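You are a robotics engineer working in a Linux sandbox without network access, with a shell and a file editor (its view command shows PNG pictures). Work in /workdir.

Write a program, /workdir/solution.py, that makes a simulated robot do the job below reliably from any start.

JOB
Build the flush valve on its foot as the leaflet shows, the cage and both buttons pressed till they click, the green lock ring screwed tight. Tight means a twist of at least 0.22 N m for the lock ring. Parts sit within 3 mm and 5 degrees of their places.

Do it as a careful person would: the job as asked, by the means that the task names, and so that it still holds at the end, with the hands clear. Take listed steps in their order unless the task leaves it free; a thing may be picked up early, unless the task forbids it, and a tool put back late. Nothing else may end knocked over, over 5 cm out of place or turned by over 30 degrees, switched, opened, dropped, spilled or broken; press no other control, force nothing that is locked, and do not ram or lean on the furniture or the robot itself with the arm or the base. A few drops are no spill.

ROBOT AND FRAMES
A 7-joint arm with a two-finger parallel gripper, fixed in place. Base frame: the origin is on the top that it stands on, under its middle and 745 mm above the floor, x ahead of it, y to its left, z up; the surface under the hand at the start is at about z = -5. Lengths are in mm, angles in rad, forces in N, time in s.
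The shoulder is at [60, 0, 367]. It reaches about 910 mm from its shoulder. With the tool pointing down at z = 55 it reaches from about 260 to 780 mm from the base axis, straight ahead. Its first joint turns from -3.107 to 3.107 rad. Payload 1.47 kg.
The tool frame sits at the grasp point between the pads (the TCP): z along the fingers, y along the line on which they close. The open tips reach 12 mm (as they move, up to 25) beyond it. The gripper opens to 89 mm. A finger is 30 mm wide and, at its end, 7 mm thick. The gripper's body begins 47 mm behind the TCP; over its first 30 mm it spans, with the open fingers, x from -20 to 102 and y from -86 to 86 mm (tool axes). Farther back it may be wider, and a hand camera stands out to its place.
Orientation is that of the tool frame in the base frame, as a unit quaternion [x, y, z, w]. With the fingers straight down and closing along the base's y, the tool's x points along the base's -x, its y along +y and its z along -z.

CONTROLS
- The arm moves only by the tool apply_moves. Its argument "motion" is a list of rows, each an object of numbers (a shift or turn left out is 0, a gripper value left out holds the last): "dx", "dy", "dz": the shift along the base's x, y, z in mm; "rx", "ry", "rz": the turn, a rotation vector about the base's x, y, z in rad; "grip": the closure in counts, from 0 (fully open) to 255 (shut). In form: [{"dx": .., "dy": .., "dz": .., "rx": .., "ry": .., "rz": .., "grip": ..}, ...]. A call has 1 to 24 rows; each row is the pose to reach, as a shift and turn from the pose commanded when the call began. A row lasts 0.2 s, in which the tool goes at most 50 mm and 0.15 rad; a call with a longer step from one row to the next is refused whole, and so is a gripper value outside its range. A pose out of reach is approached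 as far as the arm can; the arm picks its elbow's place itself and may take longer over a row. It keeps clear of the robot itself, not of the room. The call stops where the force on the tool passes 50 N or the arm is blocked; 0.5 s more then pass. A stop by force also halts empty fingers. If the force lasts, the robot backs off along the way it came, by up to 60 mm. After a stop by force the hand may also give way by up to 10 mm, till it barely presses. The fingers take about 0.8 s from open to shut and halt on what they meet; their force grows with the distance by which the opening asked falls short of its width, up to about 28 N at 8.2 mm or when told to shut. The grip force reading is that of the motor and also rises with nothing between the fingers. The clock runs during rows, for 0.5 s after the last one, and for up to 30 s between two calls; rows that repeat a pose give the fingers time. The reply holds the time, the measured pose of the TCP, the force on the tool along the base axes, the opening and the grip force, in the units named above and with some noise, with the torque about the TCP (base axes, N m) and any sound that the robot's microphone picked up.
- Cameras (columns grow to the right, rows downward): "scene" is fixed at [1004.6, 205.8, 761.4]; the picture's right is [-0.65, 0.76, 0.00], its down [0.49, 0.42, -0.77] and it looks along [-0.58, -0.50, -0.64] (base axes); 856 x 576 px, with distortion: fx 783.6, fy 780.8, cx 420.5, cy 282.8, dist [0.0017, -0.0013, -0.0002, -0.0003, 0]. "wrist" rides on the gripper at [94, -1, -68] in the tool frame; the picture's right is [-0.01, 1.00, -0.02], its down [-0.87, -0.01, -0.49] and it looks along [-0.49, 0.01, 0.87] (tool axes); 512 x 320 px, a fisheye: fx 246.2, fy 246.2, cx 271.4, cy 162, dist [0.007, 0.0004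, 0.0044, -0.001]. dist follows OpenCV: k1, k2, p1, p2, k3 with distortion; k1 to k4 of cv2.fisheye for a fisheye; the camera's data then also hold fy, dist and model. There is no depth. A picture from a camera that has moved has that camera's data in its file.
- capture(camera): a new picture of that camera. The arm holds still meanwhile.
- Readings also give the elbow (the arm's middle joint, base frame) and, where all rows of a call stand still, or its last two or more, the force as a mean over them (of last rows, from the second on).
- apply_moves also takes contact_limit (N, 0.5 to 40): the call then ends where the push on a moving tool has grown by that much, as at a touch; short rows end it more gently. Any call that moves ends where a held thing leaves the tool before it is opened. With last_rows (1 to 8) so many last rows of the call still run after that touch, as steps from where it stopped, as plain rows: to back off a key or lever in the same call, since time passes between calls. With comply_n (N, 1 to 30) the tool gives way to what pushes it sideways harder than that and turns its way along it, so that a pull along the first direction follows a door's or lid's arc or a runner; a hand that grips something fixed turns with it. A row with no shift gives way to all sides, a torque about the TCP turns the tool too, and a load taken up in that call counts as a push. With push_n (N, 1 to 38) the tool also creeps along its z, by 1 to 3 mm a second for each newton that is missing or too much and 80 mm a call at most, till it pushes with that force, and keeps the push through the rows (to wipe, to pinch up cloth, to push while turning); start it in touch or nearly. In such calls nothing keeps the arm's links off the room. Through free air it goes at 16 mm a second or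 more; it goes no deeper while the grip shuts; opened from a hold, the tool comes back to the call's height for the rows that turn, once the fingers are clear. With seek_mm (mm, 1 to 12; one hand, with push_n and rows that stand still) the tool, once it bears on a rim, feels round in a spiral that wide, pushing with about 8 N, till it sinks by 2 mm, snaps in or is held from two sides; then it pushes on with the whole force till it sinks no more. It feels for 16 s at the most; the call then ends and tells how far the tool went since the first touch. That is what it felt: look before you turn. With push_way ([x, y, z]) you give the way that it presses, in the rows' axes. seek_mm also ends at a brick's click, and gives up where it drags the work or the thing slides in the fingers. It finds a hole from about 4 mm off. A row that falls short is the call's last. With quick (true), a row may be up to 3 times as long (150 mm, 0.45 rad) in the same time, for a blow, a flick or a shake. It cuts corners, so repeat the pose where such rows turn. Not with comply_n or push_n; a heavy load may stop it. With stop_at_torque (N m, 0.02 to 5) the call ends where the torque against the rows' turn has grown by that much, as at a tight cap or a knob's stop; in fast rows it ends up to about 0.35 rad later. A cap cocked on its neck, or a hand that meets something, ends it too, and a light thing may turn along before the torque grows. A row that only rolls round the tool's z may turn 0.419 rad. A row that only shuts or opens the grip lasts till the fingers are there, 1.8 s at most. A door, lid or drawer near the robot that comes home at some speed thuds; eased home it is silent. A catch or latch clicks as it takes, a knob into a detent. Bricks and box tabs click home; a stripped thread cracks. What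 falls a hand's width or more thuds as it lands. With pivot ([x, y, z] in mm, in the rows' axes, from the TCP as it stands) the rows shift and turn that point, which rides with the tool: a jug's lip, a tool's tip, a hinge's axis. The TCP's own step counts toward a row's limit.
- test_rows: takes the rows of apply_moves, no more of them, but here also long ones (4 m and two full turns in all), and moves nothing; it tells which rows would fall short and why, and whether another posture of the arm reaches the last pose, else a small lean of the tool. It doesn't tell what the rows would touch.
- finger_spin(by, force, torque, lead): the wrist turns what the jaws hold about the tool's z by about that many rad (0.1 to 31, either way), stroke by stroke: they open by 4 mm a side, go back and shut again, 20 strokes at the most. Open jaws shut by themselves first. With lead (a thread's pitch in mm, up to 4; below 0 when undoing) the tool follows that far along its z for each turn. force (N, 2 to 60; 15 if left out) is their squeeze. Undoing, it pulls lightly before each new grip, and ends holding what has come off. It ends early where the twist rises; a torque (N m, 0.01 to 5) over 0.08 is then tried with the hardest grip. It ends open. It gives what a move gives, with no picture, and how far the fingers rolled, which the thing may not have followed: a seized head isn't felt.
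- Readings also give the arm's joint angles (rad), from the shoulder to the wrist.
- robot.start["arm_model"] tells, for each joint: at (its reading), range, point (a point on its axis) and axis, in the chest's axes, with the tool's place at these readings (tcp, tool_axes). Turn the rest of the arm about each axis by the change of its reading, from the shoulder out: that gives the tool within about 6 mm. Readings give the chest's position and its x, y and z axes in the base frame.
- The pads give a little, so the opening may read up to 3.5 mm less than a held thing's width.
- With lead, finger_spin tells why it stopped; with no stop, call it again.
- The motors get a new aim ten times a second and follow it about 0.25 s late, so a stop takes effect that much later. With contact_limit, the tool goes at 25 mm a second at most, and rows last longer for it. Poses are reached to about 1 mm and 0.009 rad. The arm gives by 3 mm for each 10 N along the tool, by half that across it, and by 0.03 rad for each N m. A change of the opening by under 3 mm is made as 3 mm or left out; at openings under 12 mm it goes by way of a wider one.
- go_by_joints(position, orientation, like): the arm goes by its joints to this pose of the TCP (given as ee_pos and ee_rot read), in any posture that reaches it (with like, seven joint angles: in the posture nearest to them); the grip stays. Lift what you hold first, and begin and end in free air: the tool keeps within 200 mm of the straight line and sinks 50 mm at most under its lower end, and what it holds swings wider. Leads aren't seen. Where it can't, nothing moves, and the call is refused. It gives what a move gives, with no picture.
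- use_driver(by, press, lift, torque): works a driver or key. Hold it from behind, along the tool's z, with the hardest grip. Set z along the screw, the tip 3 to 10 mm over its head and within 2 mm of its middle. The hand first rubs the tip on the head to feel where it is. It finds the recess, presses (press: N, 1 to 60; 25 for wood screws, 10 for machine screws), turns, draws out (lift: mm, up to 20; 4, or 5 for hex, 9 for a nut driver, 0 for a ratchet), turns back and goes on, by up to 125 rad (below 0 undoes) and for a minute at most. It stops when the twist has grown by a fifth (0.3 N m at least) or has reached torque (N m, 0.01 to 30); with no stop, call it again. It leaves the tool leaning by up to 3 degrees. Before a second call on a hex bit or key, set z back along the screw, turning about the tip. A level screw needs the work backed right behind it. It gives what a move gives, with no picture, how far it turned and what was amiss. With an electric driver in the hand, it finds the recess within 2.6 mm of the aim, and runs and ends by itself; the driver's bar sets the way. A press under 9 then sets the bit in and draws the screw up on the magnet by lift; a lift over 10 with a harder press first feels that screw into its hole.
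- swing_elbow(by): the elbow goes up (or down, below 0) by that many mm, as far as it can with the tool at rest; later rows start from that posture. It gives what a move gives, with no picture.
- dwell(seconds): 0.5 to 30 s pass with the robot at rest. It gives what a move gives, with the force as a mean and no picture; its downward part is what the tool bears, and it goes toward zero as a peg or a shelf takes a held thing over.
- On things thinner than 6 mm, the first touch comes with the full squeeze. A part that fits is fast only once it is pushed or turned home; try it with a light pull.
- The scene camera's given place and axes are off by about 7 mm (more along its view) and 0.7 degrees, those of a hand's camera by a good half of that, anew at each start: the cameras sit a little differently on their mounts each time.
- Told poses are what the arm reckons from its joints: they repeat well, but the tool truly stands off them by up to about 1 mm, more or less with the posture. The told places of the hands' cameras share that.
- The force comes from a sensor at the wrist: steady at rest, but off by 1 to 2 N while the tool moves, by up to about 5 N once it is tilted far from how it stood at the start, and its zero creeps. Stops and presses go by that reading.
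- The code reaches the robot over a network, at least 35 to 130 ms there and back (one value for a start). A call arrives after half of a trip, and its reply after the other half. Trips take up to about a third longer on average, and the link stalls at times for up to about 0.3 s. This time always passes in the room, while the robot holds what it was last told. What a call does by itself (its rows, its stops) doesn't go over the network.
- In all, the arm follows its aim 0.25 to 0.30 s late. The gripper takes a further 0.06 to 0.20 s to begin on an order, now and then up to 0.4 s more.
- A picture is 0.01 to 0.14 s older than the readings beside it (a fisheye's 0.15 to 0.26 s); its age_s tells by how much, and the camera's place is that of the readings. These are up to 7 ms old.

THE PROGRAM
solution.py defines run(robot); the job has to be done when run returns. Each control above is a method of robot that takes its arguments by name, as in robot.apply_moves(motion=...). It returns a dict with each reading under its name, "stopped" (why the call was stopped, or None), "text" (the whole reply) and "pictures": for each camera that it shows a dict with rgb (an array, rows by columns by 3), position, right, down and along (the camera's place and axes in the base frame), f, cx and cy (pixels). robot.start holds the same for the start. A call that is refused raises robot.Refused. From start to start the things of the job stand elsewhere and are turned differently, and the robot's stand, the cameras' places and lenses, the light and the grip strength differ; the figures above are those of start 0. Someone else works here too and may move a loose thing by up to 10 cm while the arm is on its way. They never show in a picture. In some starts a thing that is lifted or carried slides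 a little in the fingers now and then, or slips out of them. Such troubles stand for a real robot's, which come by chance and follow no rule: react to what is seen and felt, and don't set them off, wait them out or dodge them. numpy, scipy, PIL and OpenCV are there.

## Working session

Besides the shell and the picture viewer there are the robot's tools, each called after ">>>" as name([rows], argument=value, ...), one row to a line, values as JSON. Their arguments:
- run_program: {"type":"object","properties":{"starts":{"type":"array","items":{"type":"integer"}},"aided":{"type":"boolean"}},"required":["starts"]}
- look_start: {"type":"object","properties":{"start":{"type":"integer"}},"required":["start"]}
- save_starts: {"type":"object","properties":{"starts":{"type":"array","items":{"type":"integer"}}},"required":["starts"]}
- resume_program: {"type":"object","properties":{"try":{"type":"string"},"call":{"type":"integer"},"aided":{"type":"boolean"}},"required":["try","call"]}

Start 0 reads:
clock: 0.0
ee_pos: [311.3, -178.0, 288.4]
ee_rot: [-0.001, 1.0, 0.0, -0.001]
ft_force: [0.0, 0.0, 0.0]
ft_torque: [0.0, 0.0, 0.0]
opening: 88.7
gripper_force: 0.1
joint angles: [-0.892, -0.539, 0.258, 2.637, 0.152, 1.037, 2.393]
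elbow: [3.1, 92.0, 645.1]
chest position: [-0.0, 0.1, 367.0]
chest axes: [[1.0, -0.0001, 0.0], [0.0001, 1.0, 0.0], [0.0, 0.0, 1.0]]
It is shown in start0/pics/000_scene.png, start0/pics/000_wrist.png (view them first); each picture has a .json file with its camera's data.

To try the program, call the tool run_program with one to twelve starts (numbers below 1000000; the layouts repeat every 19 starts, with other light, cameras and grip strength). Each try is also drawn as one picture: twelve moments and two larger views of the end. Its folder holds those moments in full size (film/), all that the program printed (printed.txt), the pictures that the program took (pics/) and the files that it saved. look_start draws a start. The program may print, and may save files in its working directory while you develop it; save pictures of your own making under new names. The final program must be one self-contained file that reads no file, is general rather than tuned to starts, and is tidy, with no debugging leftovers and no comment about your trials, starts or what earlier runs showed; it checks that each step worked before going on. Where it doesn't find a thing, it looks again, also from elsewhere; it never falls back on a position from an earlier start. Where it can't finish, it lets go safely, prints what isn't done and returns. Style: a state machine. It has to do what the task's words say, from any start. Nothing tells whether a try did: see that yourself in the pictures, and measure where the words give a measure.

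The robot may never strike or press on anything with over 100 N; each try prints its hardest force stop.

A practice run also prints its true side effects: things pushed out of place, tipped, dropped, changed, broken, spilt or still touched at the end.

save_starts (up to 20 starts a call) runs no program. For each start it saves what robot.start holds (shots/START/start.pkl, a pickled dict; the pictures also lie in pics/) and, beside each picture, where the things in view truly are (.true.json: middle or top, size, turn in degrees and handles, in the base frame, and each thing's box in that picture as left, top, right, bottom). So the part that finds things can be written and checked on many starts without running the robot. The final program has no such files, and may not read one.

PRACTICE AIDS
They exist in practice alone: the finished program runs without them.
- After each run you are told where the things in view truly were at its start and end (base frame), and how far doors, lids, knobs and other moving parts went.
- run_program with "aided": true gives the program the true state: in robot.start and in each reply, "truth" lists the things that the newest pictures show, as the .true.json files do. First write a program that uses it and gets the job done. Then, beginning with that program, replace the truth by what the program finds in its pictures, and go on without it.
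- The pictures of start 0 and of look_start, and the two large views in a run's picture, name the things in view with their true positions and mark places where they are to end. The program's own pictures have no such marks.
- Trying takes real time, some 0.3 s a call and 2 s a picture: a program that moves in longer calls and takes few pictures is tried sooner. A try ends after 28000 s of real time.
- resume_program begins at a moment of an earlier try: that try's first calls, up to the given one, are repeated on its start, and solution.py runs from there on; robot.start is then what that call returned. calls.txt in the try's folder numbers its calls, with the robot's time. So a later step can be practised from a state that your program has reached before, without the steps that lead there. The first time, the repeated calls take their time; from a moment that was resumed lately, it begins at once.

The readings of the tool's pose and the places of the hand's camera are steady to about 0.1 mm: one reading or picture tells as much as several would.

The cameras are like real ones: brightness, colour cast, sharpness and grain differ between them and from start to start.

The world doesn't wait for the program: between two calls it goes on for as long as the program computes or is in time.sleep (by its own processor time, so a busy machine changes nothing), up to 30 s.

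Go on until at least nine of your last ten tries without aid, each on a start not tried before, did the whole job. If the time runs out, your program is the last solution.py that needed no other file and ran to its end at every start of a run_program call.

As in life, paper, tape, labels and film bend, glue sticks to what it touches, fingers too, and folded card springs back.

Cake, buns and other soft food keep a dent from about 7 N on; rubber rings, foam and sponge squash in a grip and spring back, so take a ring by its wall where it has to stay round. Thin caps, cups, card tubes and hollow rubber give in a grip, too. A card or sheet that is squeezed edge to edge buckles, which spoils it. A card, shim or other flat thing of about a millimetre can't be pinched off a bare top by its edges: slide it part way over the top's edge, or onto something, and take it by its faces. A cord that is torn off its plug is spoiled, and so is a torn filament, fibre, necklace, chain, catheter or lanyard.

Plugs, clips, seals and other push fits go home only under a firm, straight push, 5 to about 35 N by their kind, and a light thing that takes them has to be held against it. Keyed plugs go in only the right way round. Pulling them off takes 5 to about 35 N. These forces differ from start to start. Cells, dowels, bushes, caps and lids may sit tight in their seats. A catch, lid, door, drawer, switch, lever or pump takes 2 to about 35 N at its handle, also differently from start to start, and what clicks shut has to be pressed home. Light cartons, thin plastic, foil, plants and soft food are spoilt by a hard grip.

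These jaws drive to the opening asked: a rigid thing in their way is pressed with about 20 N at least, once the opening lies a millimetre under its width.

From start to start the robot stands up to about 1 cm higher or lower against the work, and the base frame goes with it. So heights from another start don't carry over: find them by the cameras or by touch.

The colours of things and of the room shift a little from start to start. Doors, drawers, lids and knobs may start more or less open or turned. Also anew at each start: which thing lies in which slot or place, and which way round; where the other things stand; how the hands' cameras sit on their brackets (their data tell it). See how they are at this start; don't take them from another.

```bash
cd /workdir; ls -laR . | head -50; cat start0/pics/*.json; nproc; free -g; python3 -c "import cv2,scipy,numpy;print(cv2.__version__,scipy.__version__,numpy.__version__)"; pip list 2>/dev/null
```

```text
.:
total 16
drwxr-xr-x  4 agent agent 4096 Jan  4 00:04 .
drwxr-xr-x 22 root  root  4096 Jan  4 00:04 ..
drwxr-xr-x  2 agent agent 4096 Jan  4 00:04 pics
drwxr-xr-x  3 agent agent 4096 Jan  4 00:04 start0

./pics:
total 8
drwxr-xr-x 2 agent agent 4096 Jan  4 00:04 .
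drwxr-xr-x 4 agent agent 4096 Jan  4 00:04 ..

./start0:
total 12
drwxr-xr-x 3 agent agent 4096 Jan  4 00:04 .
drwxr-xr-x 4 agent agent 4096 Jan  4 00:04 ..
drwxr-xr-x 2 agent agent 4096 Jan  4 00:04 pics

./start0/pics:
total 868
drwxr-xr-x 2 agent agent   4096 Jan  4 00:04 .
drwxr-xr-x 3 agent agent   4096 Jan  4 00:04 ..
-rw-r--r-- 1 agent agent    274 Jan  1  1970 000_scene.json
-rw-r--r-- 1 agent agent 621234 Jan  1  1970 000_scene.png
-rw-r--r-- 1 agent agent    268 Jan  1  1970 000_wrist.json
-rw-r--r-- 1 agent agent 247962 Jan  1  1970 000_wrist.png
{"position": [1004.6, 205.8, 761.4], "right": [-0.6487, 0.761, 0.0], "down": [0.4884, 0.4163, -0.767], "along": [-0.5837, -0.4975, -0.6417], "f": 783.6, "cx": 420.5, "cy": 282.8, "fy": 780.8, "dist": [0.0017, -0.0013, -0.0002, -0.0003, 0], "model": "radial", "age_s": 0.068}{"position": [217.7, -178.0, 355.1], "right": [0.0058, 0.9998, 0.0147], "down": [0.8704, -0.0123, 0.4922], "along": [0.4922, 0.01, -0.8704], "f": 246.2, "cx": 271.4, "cy": 162.0, "fy": 246.2, "dist": [0.007, 0.0004, 0.0044, -0.001], "model": "fisheye", "age_s": 0.195}2
               total        used        free      shared  buff/cache   available
Mem:               3           0           3           0           0           3
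Swap:              0           0           0
4.12.0 1.16.1 2.3.5
```

View /workdir/start0/pics/000_scene.png

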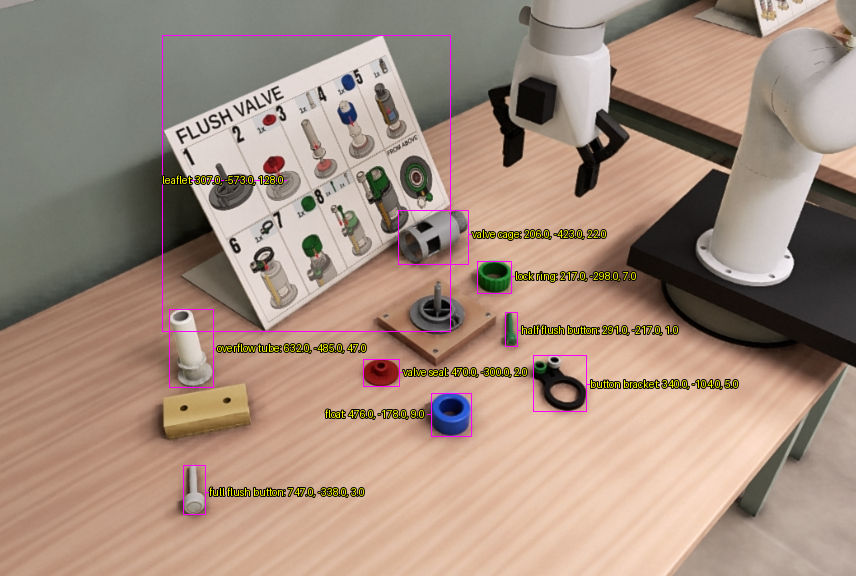

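View /workdir/start0/pics/000_wrist.png

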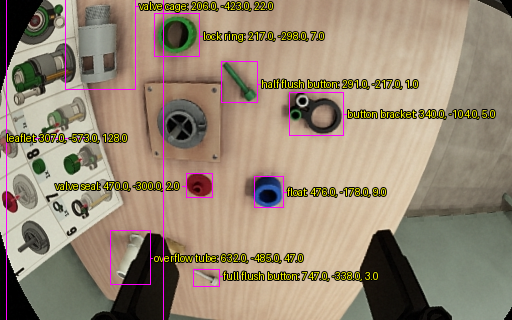

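>>> save_starts(starts=[0,1,2,3,4,5,6,7,8,9,10,11,12,13,14,15,16,17,18,19])

```text
shots/0: start.pkl, pics/000_scene.true.json, pics/000_wrist.true.json
shots/1: start.pkl, pics/000_scene.true.json, pics/000_wrist.true.json
shots/2: start.pkl, pics/000_scene.true.json, pics/000_wrist.true.json
shots/3: start.pkl, pics/000_scene.true.json, pics/000_wrist.true.json
shots/4: start.pkl, pics/000_scene.true.json, pics/000_wrist.true.json
shots/5: start.pkl, pics/000_scene.true.json, pics/000_wrist.true.json
shots/6: start.pkl, pics/000_scene.true.json, pics/000_wrist.true.json
shots/7: start.pkl, pics/000_scene.true.json, pics/000_wrist.true.json
shots/8: start.pkl, pics/000_scene.true.json, pics/000_wrist.true.json
shots/9: start.pkl, pics/000_scene.true.json, pics/000_wrist.true.json
shots/10: start.pkl, pics/000_scene.true.json, pics/000_wrist.true.json
shots/11: start.pkl, pics/000_scene.true.json, pics/000_wrist.true.json
shots/12: start.pkl, pics/000_scene.true.json, pics/000_wrist.true.json
shots/13: start.pkl, pics/000_scene.true.json, pics/000_wrist.true.json
shots/14: start.pkl, pics/000_scene.true.json, pics/000_wrist.true.json
shots/15: start.pkl, pics/000_scene.true.json, pics/000_wrist.true.json
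shots/16: start.pkl, pics/000_scene.true.json, pics/000_wrist.true.json
shots/17: start.pkl, pics/000_scene.true.json, pics/000_wrist.true.json
shots/18: start.pkl, pics/000_scene.true.json, pics/000_wrist.true.json
shots/19: start.pkl, pics/000_scene.true.json, pics/000_wrist.true.json
```

```bash
cd /workdir; ls -R shots | head -30; cat shots/0/pics/*scene.true.json
```

```text
shots:
0
1
10
11
12
13
14
15
16
17
18
19
2
3
4
5
6
7
8
9

shots/0:
pics
start.pkl

shots/0/pics:
000_scene.json
000_scene.png
000_scene.true.json
{"time_s": 0.0, "things": [{"name": "valve seal", "centre": [470.0, -300.0, 2.0], "size": [48.0, 48.0, 15.0], "yaw": -91.0, "tilt": 0, "foot_top_z": [-5.0, 10.0], "box": [363, 359, 399, 386]}, {"name": "overflow tube", "centre": [632.0, -485.0, 47.0], "size": [44.0, 44.0, 105.0], "yaw": -149.0, "tilt": 0, "foot_top_z": [-5.0, 100.0], "box": [169, 309, 213, 387]}, {"name": "float", "centre": [476.0, -178.0, 9.0], "size": [48.0, 48.0, 28.0], "yaw": -116.0, "tilt": 0, "foot_top_z": [-5.0, 23.0], "box": [431, 393, 471, 436]}, {"name": "button bracket", "centre": [340.0, -104.0, 5.0], "size": [54.0, 79.0, 20.0], "yaw": -23.0, "tilt": 0, "foot_top_z": [-5.0, 15.0], "box": [533, 355, 586, 411]}, {"name": "valve cage", "centre": [206.0, -423.0, 22.0], "size": [58.0, 64.0, 108.0], "yaw": -98.0, "tilt": 90, "foot_top_z": [-21.0, 65.0], "box": [398, 210, 468, 264]}, {"name": "lock ring", "centre": [217.0, -298.0, 7.0], "size": [50.0, 50.0, 24.0], "yaw": 122.0, "tilt": 0, "foot_top_z": [-5.0, 19.0], "box": [477, 261, 511, 293]}, {"name": "full flush button", "centre": [747.0, -338.0, 3.0], "size": [22.0, 22.0, 64.0], "yaw": -124.0, "tilt": 82, "foot_top_z": [-12.0, 18.0], "box": [183, 465, 205, 514]}, {"name": "half flush button", "centre": [291.0, -217.0, 1.0],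 "size": [16.0, 16.0, 64.0], "yaw": 147.0, "tilt": 86, "foot_top_z": [-11.0, 13.0], "box": [505, 312, 517, 346]}, {"name": "leaflet", "centre": [307.0, -573.0, 128.0], "size": [420.0, 193.0, 265.0], "yaw": -180.0, "tilt": 0, "foot_top_z": [-5.0, 260.0], "box": [162, 35, 450, 331]}]}
```

```bash
cd /workdir; python3 -c "
import pickle,json,numpy as np
s=pickle.load(open('shots/0/start.pkl','rb'))
for k,v in s.items():
    if k=='pictures':
        for c,p in v.items(): print(c,{a:(b if a!='rgb' else b.shape) for a,b in p.items()})
    else: print(k,v)
for i in range(20):
    s=pickle.load(open(f'shots/{i}/start.pkl','rb'))
    t=json.load(open(f'shots/{i}/pics/000_scene.true.json'))
    p=s['pictures']['scene']
    print(i,s['ee_pos'],s['ee_rot'],p['position'],p['along'],p['f'])
    for x in t['things']: print('   ',x['name'],x['centre'],x['size'],x['yaw'],x['tilt'],x['foot_top_z'])
"

```

```text
stopped None
text clock: 0.0
ee_pos: [311.3, -178.0, 288.4]
ee_rot: [-0.001, 1.0, 0.0, -0.001]
ft_force: [0.0, 0.0, 0.0]
ft_torque: [0.0, 0.0, 0.0]
opening: 88.7
gripper_force: 0.1
joint angles: [-0.892, -0.539, 0.258, 2.637, 0.152, 1.037, 2.393]
elbow: [3.1, 92.0, 645.1]
chest position: [-0.0, 0.1, 367.0]
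chest axes: [[1.0, -0.0001, 0.0], [0.0001, 1.0, 0.0], [0.0, 0.0, 1.0]]
clock 0.0
ee_pos [311.3, -178.0, 288.4]
ee_rot [-0.001, 1.0, 0.0, -0.001]
ft_force [0.0, 0.0, 0.0]
ft_torque [0.0, 0.0, 0.0]
opening 88.7
gripper_force 0.1
joint angles [-0.892, -0.539, 0.258, 2.637, 0.152, 1.037, 2.393]
elbow [3.1, 92.0, 645.1]
chest position [-0.0, 0.1, 367.0]
chest axes [[1.0, -0.0001, 0.0], [0.0001, 1.0, 0.0], [0.0, 0.0, 1.0]]
scene {'position': array([1004.6,  205.8,  761.4]), 'right': array([-0.6487,  0.761 ,  0.    ]), 'down': array([ 0.4884,  0.4163, -0.767 ]), 'along': array([-0.5837, -0.4975, -0.6417]), 'f': 783.6, 'cx': 420.5, 'cy': 282.8, 'fy': 780.8, 'dist': array([ 0.0017, -0.0013, -0.0002, -0.0003,  0.    ]), 'model': 'radial', 'age_s': 0.068, 'rgb': (576, 856, 3)}
wrist {'position': array([ 217.7, -178. ,  355.1]), 'right': array([0.0058, 0.9998, 0.0147]), 'down': array([ 0.8704, -0.0123,  0.4922]), 'along': array([ 0.4922,  0.01  , -0.8704]), 'f': 246.2, 'cx': 271.4, 'cy': 162.0, 'fy': 246.2, 'dist': array([ 0.007 ,  0.0004,  0.0044, -0.001 ]), 'model': 'fisheye', 'age_s': 0.195, 'rgb': (320, 512, 3)}
arm_model {'at': [-0.89134, -0.53913, 0.25813, 2.63667, 0.15149, 1.03585, 2.39354], 'range': [[-3.05433, 3.05433], [-2.02458, 2.05949], [-3.05433, 3.05433], [-0.05236, 3.15905], [-3.05433, 3.05433], [-1.65806, 3.10669], [-3.05433, 3.05433]], 'point': [[60.0, 0.0, 0.0], [60.0, 0.0, 0.0], [-34.5, 117.0, 251.5], [3.3, 91.5, 277.5], [256.0, -126.4, 168.3], [256.0, -126.4, 168.3], [311.6, -178.0, 71.2]], 'axis': [[0.0, 0.0, 1.0], [0.7779, 0.6284, 0.0], [-0.3226, 0.3994, 0.8582], [0.6144, 0.778, -0.1311], [0.6306, -0.5841, -0.511], [0.679, 0.7342, -0.0014], [-0.002, 0.0, -1.0]], 'slides': [False, False, False, False, False, False, False], 'tcp': [311.3, -178.0, -78.6], 'tool_axes':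 [[-1.0, -0.0018, 0.002], [-0.0018, 1.0, 0.0], [-0.002, 0.0, -1.0]]}
0 [311.3, -178.0, 288.4] [-0.001, 1.0, 0.0, -0.001] [1004.6  205.8  761.4] [-0.5837 -0.4975 -0.6417] 783.6
    valve seal [470.0, -300.0, 2.0] [48.0, 48.0, 15.0] -91.0 0 [-5.0, 10.0]
    overflow tube [632.0, -485.0, 47.0] [44.0, 44.0, 105.0] -149.0 0 [-5.0, 100.0]
    float [476.0, -178.0, 9.0] [48.0, 48.0, 28.0] -116.0 0 [-5.0, 23.0]
    button bracket [340.0, -104.0, 5.0] [54.0, 79.0, 20.0] -23.0 0 [-5.0, 15.0]
    valve cage [206.0, -423.0, 22.0] [58.0, 64.0, 108.0] -98.0 90 [-21.0, 65.0]
    lock ring [217.0, -298.0, 7.0] [50.0, 50.0, 24.0] 122.0 0 [-5.0, 19.0]
    full flush button [747.0, -338.0, 3.0] [22.0, 22.0, 64.0] -124.0 82 [-12.0, 18.0]
    half flush button [291.0, -217.0, 1.0] [16.0, 16.0, 64.0] 147.0 86 [-11.0, 13.0]
    leaflet [307.0, -573.0, 128.0] [420.0, 193.0, 265.0] -180.0 0 [-5.0, 260.0]
1 [396.7, -60.9, 354.1] [0.001, 1.0, 0.0, 0.0] [852.6  93.6 904.6] [-0.5431 -0.221  -0.8101] 760.5
    valve seal [401.0, -38.0, 3.0] [48.0, 48.0, 15.0] 75.0 0 [-5.0, 10.0]
    overflow tube [555.0, -154.0, 48.0] [44.0, 44.0, 105.0] -22.0 0 [-5.0, 100.0]
    float [370.0, -133.0, 9.0] [48.0, 48.0, 28.0] 1.0 0 [-5.0, 23.0]
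    button bracket [37.0, -362.0, 5.0] [54.0, 79.0, 20.0] 149.0 0 [-5.0, 15.0]
    valve cage [241.0, -338.0, 23.0] [58.0, 64.0, 108.0] 39.0 91 [-12.0, 59.0]
    lock ring [171.0, -256.0, 7.0] [50.0, 50.0, 24.0] -94.0 0 [-5.0, 19.0]
    full flush button [420.0, -272.0, 3.0] [22.0, 22.0, 64.0] -15.0 82 [-14.0, 20.0]
    half flush button [622.0, -329.0, 1.0] [16.0, 16.0, 64.0] 112.0 86 [-10.0, 13.0]
    button stand [538.0, -267.0, 8.0] [100.0, 48.0, 26.0] -135.0 0 [-5.0, 21.0]
2 [77.3, -497.1, 280.8] [0.0, 1.0, -0.002, 0.0] [850.3 -89.  900.1] [-0.4789 -0.2172 -0.8506] 531.6
    valve seal [333.0, -439.0, -1.0] [48.0, 48.0, 15.0] 80.0 0 [-9.0, 6.0]
    overflow tube [518.0, -461.0, 44.0] [44.0, 44.0, 105.0] 71.0 0 [-9.0, 96.0]
    float [486.0, -292.0, 5.0] [48.0, 48.0, 28.0] 59.0 0 [-9.0, 19.0]
    button bracket [192.0, -216.0, 1.0] [54.0, 79.0, 20.0] -164.0 0 [-9.0, 11.0]
    valve cage [10.0, -336.0, 18.0] [58.0, 64.0, 108.0] 166.0 90 [-25.0, 61.0]
    lock ring [289.0, -236.0, 3.0] [50.0, 50.0, 24.0] 114.0 0 [-9.0, 15.0]
    full flush button [648.0, -183.0, -1.0] [22.0, 22.0, 64.0] 75.0 82 [-18.0, 16.0]
    half flush button [429.0, -438.0, -2.0] [16.0, 16.0, 64.0] -22.0 86 [-14.0, 9.0]
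    leaflet [410.0, -631.0, 124.0] [420.0, 193.0, 265.0] 177.0 0 [-9.0, 257.0]
3 [369.8, -168.2, 374.2] [0.0, 1.0, 0.0, 0.0] [ -571.6 -1182.3   815.5] [ 0.6279  0.5991 -0.4968] 768.2
    valve seal [533.0, -296.0, 1.0] [48.0, 48.0, 15.0] 145.0 0 [-6.0, 9.0]
    overflow tube [138.0, -488.0, 46.0] [44.0, 44.0, 105.0] 65.0 0 [-6.0, 99.0]
    float [322.0, -412.0, 8.0] [48.0, 48.0, 28.0] -148.0 0 [-6.0, 22.0]
    button bracket [436.0, -470.0, 4.0] [54.0, 79.0, 20.0] -134.0 0 [-6.0, 14.0]
    valve cage [241.0, -692.0, 20.0] [58.0, 64.0, 108.0] 8.0 90 [-23.0, 63.0]
    lock ring [431.0, -645.0, 6.0] [50.0, 50.0, 24.0] 51.0 0 [-6.0, 18.0]
    full flush button [94.0, -352.0, 2.0] [22.0, 22.0, 64.0] 35.0 82 [-15.0, 19.0]
    half flush button [217.0, -386.0, 0.0] [16.0, 16.0, 64.0] -74.0 86 [-12.0, 12.0]
    button stand [339.0, -196.0, 7.0] [100.0, 48.0, 26.0] -37.0 0 [-6.0, 20.0]
4 [407.6, -308.2, 319.9] [0.0, 1.0, 0.0, 0.0] [846.5  60.1 840.6] [-0.4131 -0.3168 -0.8538] 782.4
    valve seal [727.0, -209.0, -2.0] [48.0, 48.0, 15.0] -178.0 0 [-10.0, 5.0]
    overflow tube [664.0, -336.0, 43.0] [44.0, 44.0, 105.0] -27.0 0 [-10.0, 95.0]
    float [275.0, -365.0, 4.0] [48.0, 48.0, 28.0] -122.0 0 [-10.0, 18.0]
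    button bracket [498.0, -195.0, 0.0] [54.0, 79.0, 20.0] -122.0 0 [-10.0, 10.0]
    valve cage [312.0, -197.0, 17.0] [58.0, 64.0, 108.0] 145.0 90 [-26.0, 60.0]
    lock ring [599.0, -194.0, 2.0] [50.0, 50.0, 24.0] 54.0 0 [-10.0, 14.0]
    full flush button [624.0, -252.0, -2.0] [22.0, 22.0, 64.0] 100.0 82 [-19.0, 15.0]
    half flush button [404.0, -326.0, -4.0] [16.0, 16.0, 64.0] 138.0 86 [-16.0, 8.0]
    leaflet [627.0, -565.0, 123.0] [420.0, 193.0, 265.0] -163.0 0 [-10.0, 255.0]
5 [254.3, -254.6, 292.9] [-0.001, 1.0, 0.0, 0.0] [ 678.2 -928.3 1057.3] [-0.1607  0.6853 -0.7104] 791.4
    valve seal [387.0, -176.0, 3.0] [48.0, 48.0, 15.0] 75.0 0 [-5.0, 10.0]
    overflow tube [215.0, 97.0, 48.0] [44.0, 44.0, 105.0] -161.0 0 [-5.0, 100.0]
    float [509.0, 61.0, 9.0] [48.0, 48.0, 28.0] 171.0 0 [-5.0, 23.0]
    button bracket [690.0, 15.0, 5.0] [54.0, 79.0, 20.0] -127.0 0 [-5.0, 15.0]
    valve cage [761.0, -121.0, 22.0] [58.0, 64.0, 108.0] 129.0 90 [-21.0, 65.0]
    lock ring [603.0, -253.0, 7.0] [50.0, 50.0, 24.0] 0.0 0 [-5.0, 19.0]
    full flush button [508.0, 256.0, 3.0] [22.0, 22.0, 64.0] -26.0 82 [-14.0, 20.0]
    half flush button [526.0, -11.0, 1.0] [16.0, 16.0, 64.0] 143.0 86 [-10.0, 13.0]
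6 [403.3, -276.3, 361.7] [-0.001, 1.0, 0.0, 0.0] [847.3 168.9 795.5] [-0.6039 -0.311  -0.7339] 783.6
    valve seal [539.0, -203.0, 1.0] [48.0, 48.0, 15.0] 139.0 0 [-6.0, 9.0]
    overflow tube [484.0, -282.0, 46.0] [44.0, 44.0, 105.0] 95.0 0 [-6.0, 99.0]
    float [312.0, -58.0, 8.0] [48.0, 48.0, 28.0] 154.0 0 [-6.0, 22.0]
    button bracket [177.0, -139.0, 4.0] [54.0, 79.0, 20.0] 172.0 0 [-6.0, 14.0]
    valve cage [204.0, -272.0, 22.0] [58.0, 64.0, 108.0] -33.0 91 [-14.0, 57.0]
    lock ring [409.0, -293.0, 6.0] [50.0, 50.0, 24.0] -5.0 0 [-6.0, 18.0]
    full flush button [336.0, -187.0, 2.0] [22.0, 22.0, 64.0] 48.0 82 [-15.0, 19.0]
    half flush button [457.0, -163.0, 0.0] [16.0, 16.0, 64.0] 64.0 86 [-12.0, 12.0]
    leaflet [232.0, -475.0, 126.0] [420.0, 193.0, 265.0] 169.0 0 [-6.0, 259.0]
    button stand [620.0, -362.0, 7.0] [100.0, 48.0, 26.0] 121.0 0 [-6.0, 20.0]
7 [280.5, 408.6, 333.1] [0.0, 1.0, 0.0, 0.0] [   2.2 -314.4  709.7] [ 0.5037  0.5039 -0.7017] 652.0
    valve seal [545.0, 228.0, 6.0] [48.0, 48.0, 15.0] -79.0 0 [-2.0, 13.0]
    overflow tube [692.0, 106.0, 51.0] [44.0, 44.0, 105.0] 36.0 0 [-2.0, 103.0]
    float [616.0, 293.0, 12.0] [48.0, 48.0, 28.0] 37.0 0 [-2.0, 26.0]
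    button bracket [468.0, -50.0, 8.0] [54.0, 79.0, 20.0] -146.0 0 [-2.0, 18.0]
    valve cage [425.0, 145.0, 25.0] [58.0, 64.0, 108.0] 137.0 90 [-18.0, 68.0]
    lock ring [268.0, -53.0, 10.0] [50.0, 50.0, 24.0] -108.0 0 [-2.0, 22.0]
    full flush button [599.0, 128.0, 6.0] [22.0, 22.0, 64.0] 161.0 82 [-11.0, 23.0]
    half flush button [735.0, 275.0, 4.0] [16.0, 16.0, 64.0] -27.0 86 [-7.0, 16.0]
8 [369.7, -363.2, 307.6] [0.0, 1.0, 0.0, 0.0] [1129.  -116.3  860.9] [-0.5952 -0.0108 -0.8035] 704.3
    valve seal [516.0, 27.0, 1.0] [48.0, 48.0, 15.0] -167.0 0 [-7.0, 8.0]
    overflow tube [637.0, -538.0, 46.0] [44.0, 44.0, 105.0] -109.0 0 [-7.0, 98.0]
    float [694.0, -196.0, 7.0] [48.0, 48.0, 28.0] -1.0 0 [-7.0, 21.0]
    button bracket [341.0, -120.0, 3.0] [54.0, 79.0, 20.0] 52.0 0 [-7.0, 13.0]
    valve cage [692.0, -321.0, 20.0] [58.0, 64.0, 108.0] 23.0 90 [-23.0, 63.0]
    lock ring [797.0, -142.0, 5.0] [50.0, 50.0, 24.0] 125.0 0 [-7.0, 17.0]
    full flush button [497.0, -293.0, 1.0] [22.0, 22.0, 64.0] 176.0 82 [-16.0, 18.0]
    half flush button [786.0, -359.0, -1.0] [16.0, 16.0, 64.0] -161.0 86 [-12.0, 11.0]
    leaflet [367.0, -407.0, 126.0] [420.0, 193.0, 265.0] 143.0 0 [-7.0, 259.0]
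9 [510.4, -18.2, 344.1] [0.001, 1.0, 0.0, -0.001] [887.5 229.6 832.9] [-0.5342 -0.3477 -0.7706] 699.4
    valve seal [507.0, -27.0, -2.0] [48.0, 48.0, 15.0] 31.0 0 [-9.0, 6.0]
    overflow tube [639.0, -178.0, 43.0] [44.0, 44.0, 105.0] 28.0 0 [-9.0, 96.0]
    float [458.0, -227.0, 5.0] [48.0, 48.0, 28.0] -174.0 0 [-9.0, 19.0]
    button bracket [315.0, -70.0, 1.0] [54.0, 79.0, 20.0] -52.0 0 [-9.0, 11.0]
    valve cage [216.0, -312.0, 17.0] [58.0, 64.0, 108.0] -46.0 90 [-26.0, 61.0]
    full flush button [445.0, -97.0, -1.0] [22.0, 22.0, 64.0] 45.0 82 [-18.0, 16.0]
    half flush button [602.0, -11.0, -3.0] [16.0, 16.0, 64.0] 162.0 86 [-15.0, 9.0]
    button stand [609.0, -278.0, 4.0] [100.0, 48.0, 26.0] -129.0 0 [-9.0, 17.0]
10 [56.0, -373.9, 297.4] [0.0, 1.0, 0.0, 0.0] [911.1 -76.9 799. ] [-0.6414 -0.2658 -0.7197] 745.4
    valve seal [435.0, -348.0, 1.0] [48.0, 48.0, 15.0] -3.0 0 [-7.0, 8.0]
    overflow tube [368.0, -412.0, 46.0] [44.0, 44.0, 105.0] 98.0 0 [-7.0, 98.0]
    float [0.0, -251.0, 7.0] [48.0, 48.0, 28.0] -91.0 0 [-7.0, 21.0]
    button bracket [185.0, -178.0, 3.0] [54.0, 79.0, 20.0] 73.0 0 [-7.0, 13.0]
    valve cage [51.0, -384.0, 20.0] [58.0, 64.0, 108.0] -134.0 90 [-23.0, 63.0]
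    lock ring [180.0, -450.0, 5.0] [50.0, 50.0, 24.0] 48.0 0 [-7.0, 17.0]
    full flush button [502.0, -240.0, 1.0] [22.0, 22.0, 64.0] 21.0 82 [-16.0, 18.0]
    half flush button [512.0, -635.0, -1.0] [16.0, 16.0, 64.0] -89.0 86 [-12.0, 11.0]
    leaflet [148.0, -648.0, 126.0] [420.0, 193.0, 265.0] 176.0 0 [-7.0, 258.0]
11 [21.8, 525.5, 286.4] [0.001, 1.0, 0.0, 0.0] [ 551.9 1035.7  777.5] [-0.2967 -0.6227 -0.7241] 795.6
    valve seal [477.0, 572.0, 2.0] [48.0, 48.0, 15.0] 144.0 0 [-5.0, 10.0]
    overflow tube [167.0, 488.0, 47.0] [44.0, 44.0, 105.0] -102.0 0 [-5.0, 100.0]
    float [207.0, 431.0, 9.0] [48.0, 48.0, 28.0] 42.0 0 [-5.0, 23.0]
    button bracket [200.0, 329.0, 5.0] [54.0, 79.0, 20.0] -83.0 0 [-5.0, 15.0]
    valve cage [382.0, 304.0, 24.0] [58.0, 64.0, 108.0] 124.0 90 [-7.0, 54.0]
    lock ring [340.0, 671.0, 7.0] [50.0, 50.0, 24.0] 52.0 0 [-5.0, 19.0]
    full flush button [295.0, 521.0, 3.0] [22.0, 22.0, 64.0] 73.0 82 [-14.0, 20.0]
    half flush button [618.0, 525.0, 1.0] [16.0, 16.0, 64.0] 71.0 86 [-11.0, 13.0]
12 [437.8, -150.4, 305.1] [0.0, 1.0, 0.0, 0.0] [663.4 421.9 797.6] [-0.4391 -0.4581 -0.7729] 580.2
    valve seal [381.0, 152.0, 6.0] [48.0, 48.0, 15.0] 84.0 0 [-2.0, 13.0]
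    overflow tube [213.0, -46.0, 51.0] [44.0, 44.0, 105.0] -91.0 0 [-2.0, 103.0]
    float [106.0, -292.0, 12.0] [48.0, 48.0, 28.0] -65.0 0 [-2.0, 26.0]
    button bracket [216.0, -189.0, 8.0] [54.0, 79.0, 20.0] 83.0 0 [-2.0, 18.0]
    valve cage [479.0, -47.0, 25.0] [58.0, 64.0, 108.0] 32.0 90 [-18.0, 68.0]
    lock ring [268.0, 54.0, 10.0] [50.0, 50.0, 24.0] -116.0 0 [-2.0, 22.0]
    full flush button [482.0, 74.0, 6.0] [22.0, 22.0, 64.0] 81.0 82 [-11.0, 23.0]
    half flush button [463.0, 235.0, 5.0] [16.0, 16.0, 64.0] -140.0 86 [-7.0, 16.0]
    leaflet [485.0, -318.0, 131.0] [420.0, 193.0, 265.0] -145.0 0 [-2.0, 264.0]
13 [117.9, -410.2, 367.2] [0.0, 1.0, 0.0, 0.0] [819.3 170.7 916.4] [-0.4953 -0.3237 -0.8061] 567.5
    valve seal [483.0, -274.0, 0.0] [48.0, 48.0, 15.0] 99.0 0 [-7.0, 8.0]
    overflow tube [267.0, -31.0, 45.0] [44.0, 44.0, 105.0] -170.0 0 [-7.0, 98.0]
    float [371.0, -45.0, 7.0] [48.0, 48.0, 28.0] -62.0 0 [-7.0, 21.0]
    button bracket [215.0, -240.0, 3.0] [54.0, 79.0, 20.0] -161.0 0 [-7.0, 13.0]
    valve cage [155.0, -279.0, 19.0] [58.0, 64.0, 108.0] -6.0 90 [-24.0, 62.0]
    lock ring [510.0, -106.0, 5.0] [50.0, 50.0, 24.0] 86.0 0 [-7.0, 17.0]
    full flush button [601.0, -289.0, 1.0] [22.0, 22.0, 64.0] 144.0 82 [-17.0, 18.0]
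    half flush button [633.0, -25.0, -1.0] [16.0, 16.0, 64.0] -28.0 86 [-13.0, 11.0]
    leaflet [375.0, -447.0, 125.0] [420.0, 193.0, 265.0] 179.0 0 [-7.0, 258.0]
14 [455.0, -254.7, 280.0] [-0.001, 1.0, -0.001, 0.0] [754.5 148.6 740.7] [-0.5293 -0.4684 -0.7074] 690.6
    valve seal [391.0, -375.0, 3.0] [48.0, 48.0, 15.0] 17.0 0 [-5.0, 10.0]
    overflow tube [578.0, -213.0, 48.0] [44.0, 44.0, 105.0] -82.0 0 [-5.0, 100.0]
    float [96.0, -452.0, 9.0] [48.0, 48.0, 28.0] -68.0 0 [-5.0, 23.0]
    button bracket [299.0, -107.0, 5.0] [54.0, 79.0, 20.0] 129.0 0 [-5.0, 15.0]
    valve cage [100.0, -370.0, 22.0] [58.0, 64.0, 108.0] -80.0 90 [-21.0, 65.0]
    lock ring [435.0, -135.0, 7.0] [50.0, 50.0, 24.0] 9.0 0 [-5.0, 19.0]
    full flush button [477.0, -437.0, 3.0] [22.0, 22.0, 64.0] -26.0 82 [-14.0, 20.0]
    half flush button [456.0, -258.0, 1.0] [16.0, 16.0, 64.0] -34.0 86 [-10.0, 13.0]
    button stand [550.0, -302.0, 8.0] [100.0, 48.0, 26.0] 171.0 0 [-5.0, 21.0]
    leaflet [299.0, -597.0, 128.0] [420.0, 193.0, 265.0] -178.0 0 [-5.0, 260.0]
15 [462.3, 8.1, 271.7] [0.0, 1.0, 0.0, 0.0] [851.8 175.8 832.8] [-0.4313 -0.4861 -0.76  ] 773.5
    valve seal [729.0, -462.0, 4.0] [48.0, 48.0, 15.0] -116.0 0 [-3.0, 12.0]
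    overflow tube [658.0, -215.0, 49.0] [44.0, 44.0, 105.0] 34.0 0 [-3.0, 102.0]
    float [598.0, -229.0, 11.0] [48.0, 48.0, 28.0] 161.0 0 [-3.0, 25.0]
    button bracket [477.0, -108.0, 7.0] [54.0, 79.0, 20.0] 171.0 0 [-3.0, 17.0]
    valve cage [163.0, -265.0, 24.0] [58.0, 64.0, 108.0] 176.0 90 [-20.0, 67.0]
    lock ring [22.0, -281.0, 9.0] [50.0, 50.0, 24.0] -6.0 0 [-3.0, 21.0]
    full flush button [644.0, -425.0, 5.0] [22.0, 22.0, 64.0] -31.0 82 [-12.0, 22.0]
    half flush button [716.0, -382.0, 3.0] [16.0, 16.0, 64.0] 86.0 86 [-9.0, 15.0]
16 [298.7, 322.9, 349.4] [0.0, 1.0, 0.0, 0.0] [880.1 703.6 827.4] [-0.455  -0.474  -0.7539] 789.8
    valve seal [744.0, 91.0, 4.0] [48.0, 48.0, 15.0] 153.0 0 [-4.0, 11.0]
    overflow tube [479.0, 102.0, 49.0] [44.0, 44.0, 105.0] -33.0 0 [-4.0, 101.0]
    float [592.0, 124.0, 10.0] [48.0, 48.0, 28.0] -19.0 0 [-4.0, 24.0]
    button bracket [228.0, 224.0, 6.0] [54.0, 79.0, 20.0] 52.0 0 [-4.0, 16.0]
    valve cage [390.0, 379.0, 23.0] [58.0, 64.0, 108.0] 49.0 90 [-20.0, 66.0]
    lock ring [339.0, 180.0, 8.0] [50.0, 50.0, 24.0] -77.0 0 [-4.0, 20.0]
    full flush button [618.0, 293.0, 4.0] [22.0, 22.0, 64.0] 103.0 82 [-13.0, 21.0]
    half flush button [738.0, 253.0, 3.0] [16.0, 16.0, 64.0] 17.0 86 [-9.0, 14.0]
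17 [354.8, 110.1, 361.6] [0.001, 1.0, 0.001, 0.0] [ 460.   115.3 1044.6] [-0.0355 -0.2415 -0.9698] 686.7
    valve seal [202.0, -291.0, 7.0] [48.0, 48.0, 15.0] -136.0 0 [-1.0, 14.0]
    overflow tube [571.0, -131.0, 52.0] [44.0, 44.0, 105.0] -112.0 0 [-1.0, 104.0]
    float [711.0, -140.0, 13.0] [48.0, 48.0, 28.0] 6.0 0 [-1.0, 27.0]
    button bracket [438.0, -223.0, 9.0] [54.0, 79.0, 20.0] -174.0 0 [-1.0, 19.0]
    valve cage [263.0, -26.0, 26.0] [58.0, 64.0, 108.0] 126.0 90 [-17.0, 69.0]
    lock ring [27.0, -155.0, 11.0] [50.0, 50.0, 24.0] -137.0 0 [-1.0, 23.0]
    full flush button [428.0, -51.0, 7.0] [22.0, 22.0, 64.0] 54.0 82 [-10.0, 24.0]
    half flush button [502.0, -103.0, 5.0] [16.0, 16.0, 64.0] 64.0 86 [-6.0, 17.0]
18 [296.0, -391.9, 276.0] [0.0, 1.0, 0.0, 0.0] [ 607.4  606.3 1135.5] [-0.1769 -0.5655 -0.8055] 799.3
    valve seal [525.0, 31.0, -2.0] [48.0, 48.0, 15.0] 154.0 0 [-9.0, 6.0]
    overflow tube [457.0, 167.0, 43.0] [44.0, 44.0, 105.0] 168.0 0 [-9.0, 96.0]
    float [308.0, -316.0, 5.0] [48.0, 48.0, 28.0] 157.0 0 [-9.0, 19.0]
    button bracket [378.0, -261.0, 1.0] [54.0, 79.0, 20.0] -144.0 0 [-9.0, 11.0]
    valve cage [96.0, -285.0, 18.0] [58.0, 64.0, 108.0] -155.0 90 [-26.0, 61.0]
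    lock ring [219.0, -133.0, 3.0] [50.0, 50.0, 24.0] 171.0 0 [-9.0, 15.0]
    full flush button [507.0, -155.0, -1.0] [22.0, 22.0, 64.0] -19.0 82 [-18.0, 16.0]
    half flush button [689.0, -43.0, -3.0] [16.0, 16.0, 64.0] -21.0 86 [-15.0, 9.0]
    leaflet [557.0, -349.0, 123.0] [420.0, 193.0, 265.0] -135.0 0 [-9.0, 256.0]
19 [383.1, -251.1, 302.1] [0.0, 1.0, 0.0, 0.0] [994.7  54.8 853.4] [-0.5742 -0.2964 -0.7632] 769.8
    valve seal [470.0, -300.0, 1.0] [48.0, 48.0, 15.0] -91.0 0 [-7.0, 8.0]
    overflow tube [632.0, -485.0, 46.0] [44.0, 44.0, 105.0] -149.0 0 [-7.0, 98.0]
    float [476.0, -178.0, 7.0] [48.0, 48.0, 28.0] -116.0 0 [-7.0, 21.0]
    button bracket [340.0, -104.0, 3.0] [54.0, 79.0, 20.0] -23.0 0 [-7.0, 13.0]
    valve cage [206.0, -423.0, 20.0] [58.0, 64.0, 108.0] -98.0 90 [-23.0, 63.0]
    lock ring [217.0, -298.0, 5.0] [50.0, 50.0, 24.0] 122.0 0 [-7.0, 17.0]
    full flush button [747.0, -338.0, 1.0] [22.0, 22.0, 64.0] -124.0 82 [-14.0, 17.0]
    half flush button [291.0, -217.0, -1.0] [16.0, 16.0, 64.0] 147.0 86 [-12.0, 11.0]
    leaflet [307.0, -573.0, 126.0] [420.0, 193.0, 265.0] -180.0 0 [-7.0, 259.0]
    button stand [668.0, -412.0, 6.0] [100.0, 48.0, 26.0] 145.0 0 [-7.0, 19.0]
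```

```bash
cd /workdir; mkdir -p v; python3 -c "
import pickle,json,numpy as np,cv2
ims=[pickle.load(open(f'shots/{i}/start.pkl','rb'))['pictures']['scene']['rgb'][:,:,::-1] for i in range(20)]
for k in range(0,20,4):
    cv2.imwrite(f'v/sc{k}.png',np.vstack([np.hstack(ims[k:k+2]),np.hstack(ims[k+2:k+4])]))
cv2.imwrite('v/leaf.png',cv2.resize(ims[0][30:340,155:460],None,fx=4,fy=4,interpolation=cv2.INTER_CUBIC))
"

```

```text
(no output)
```

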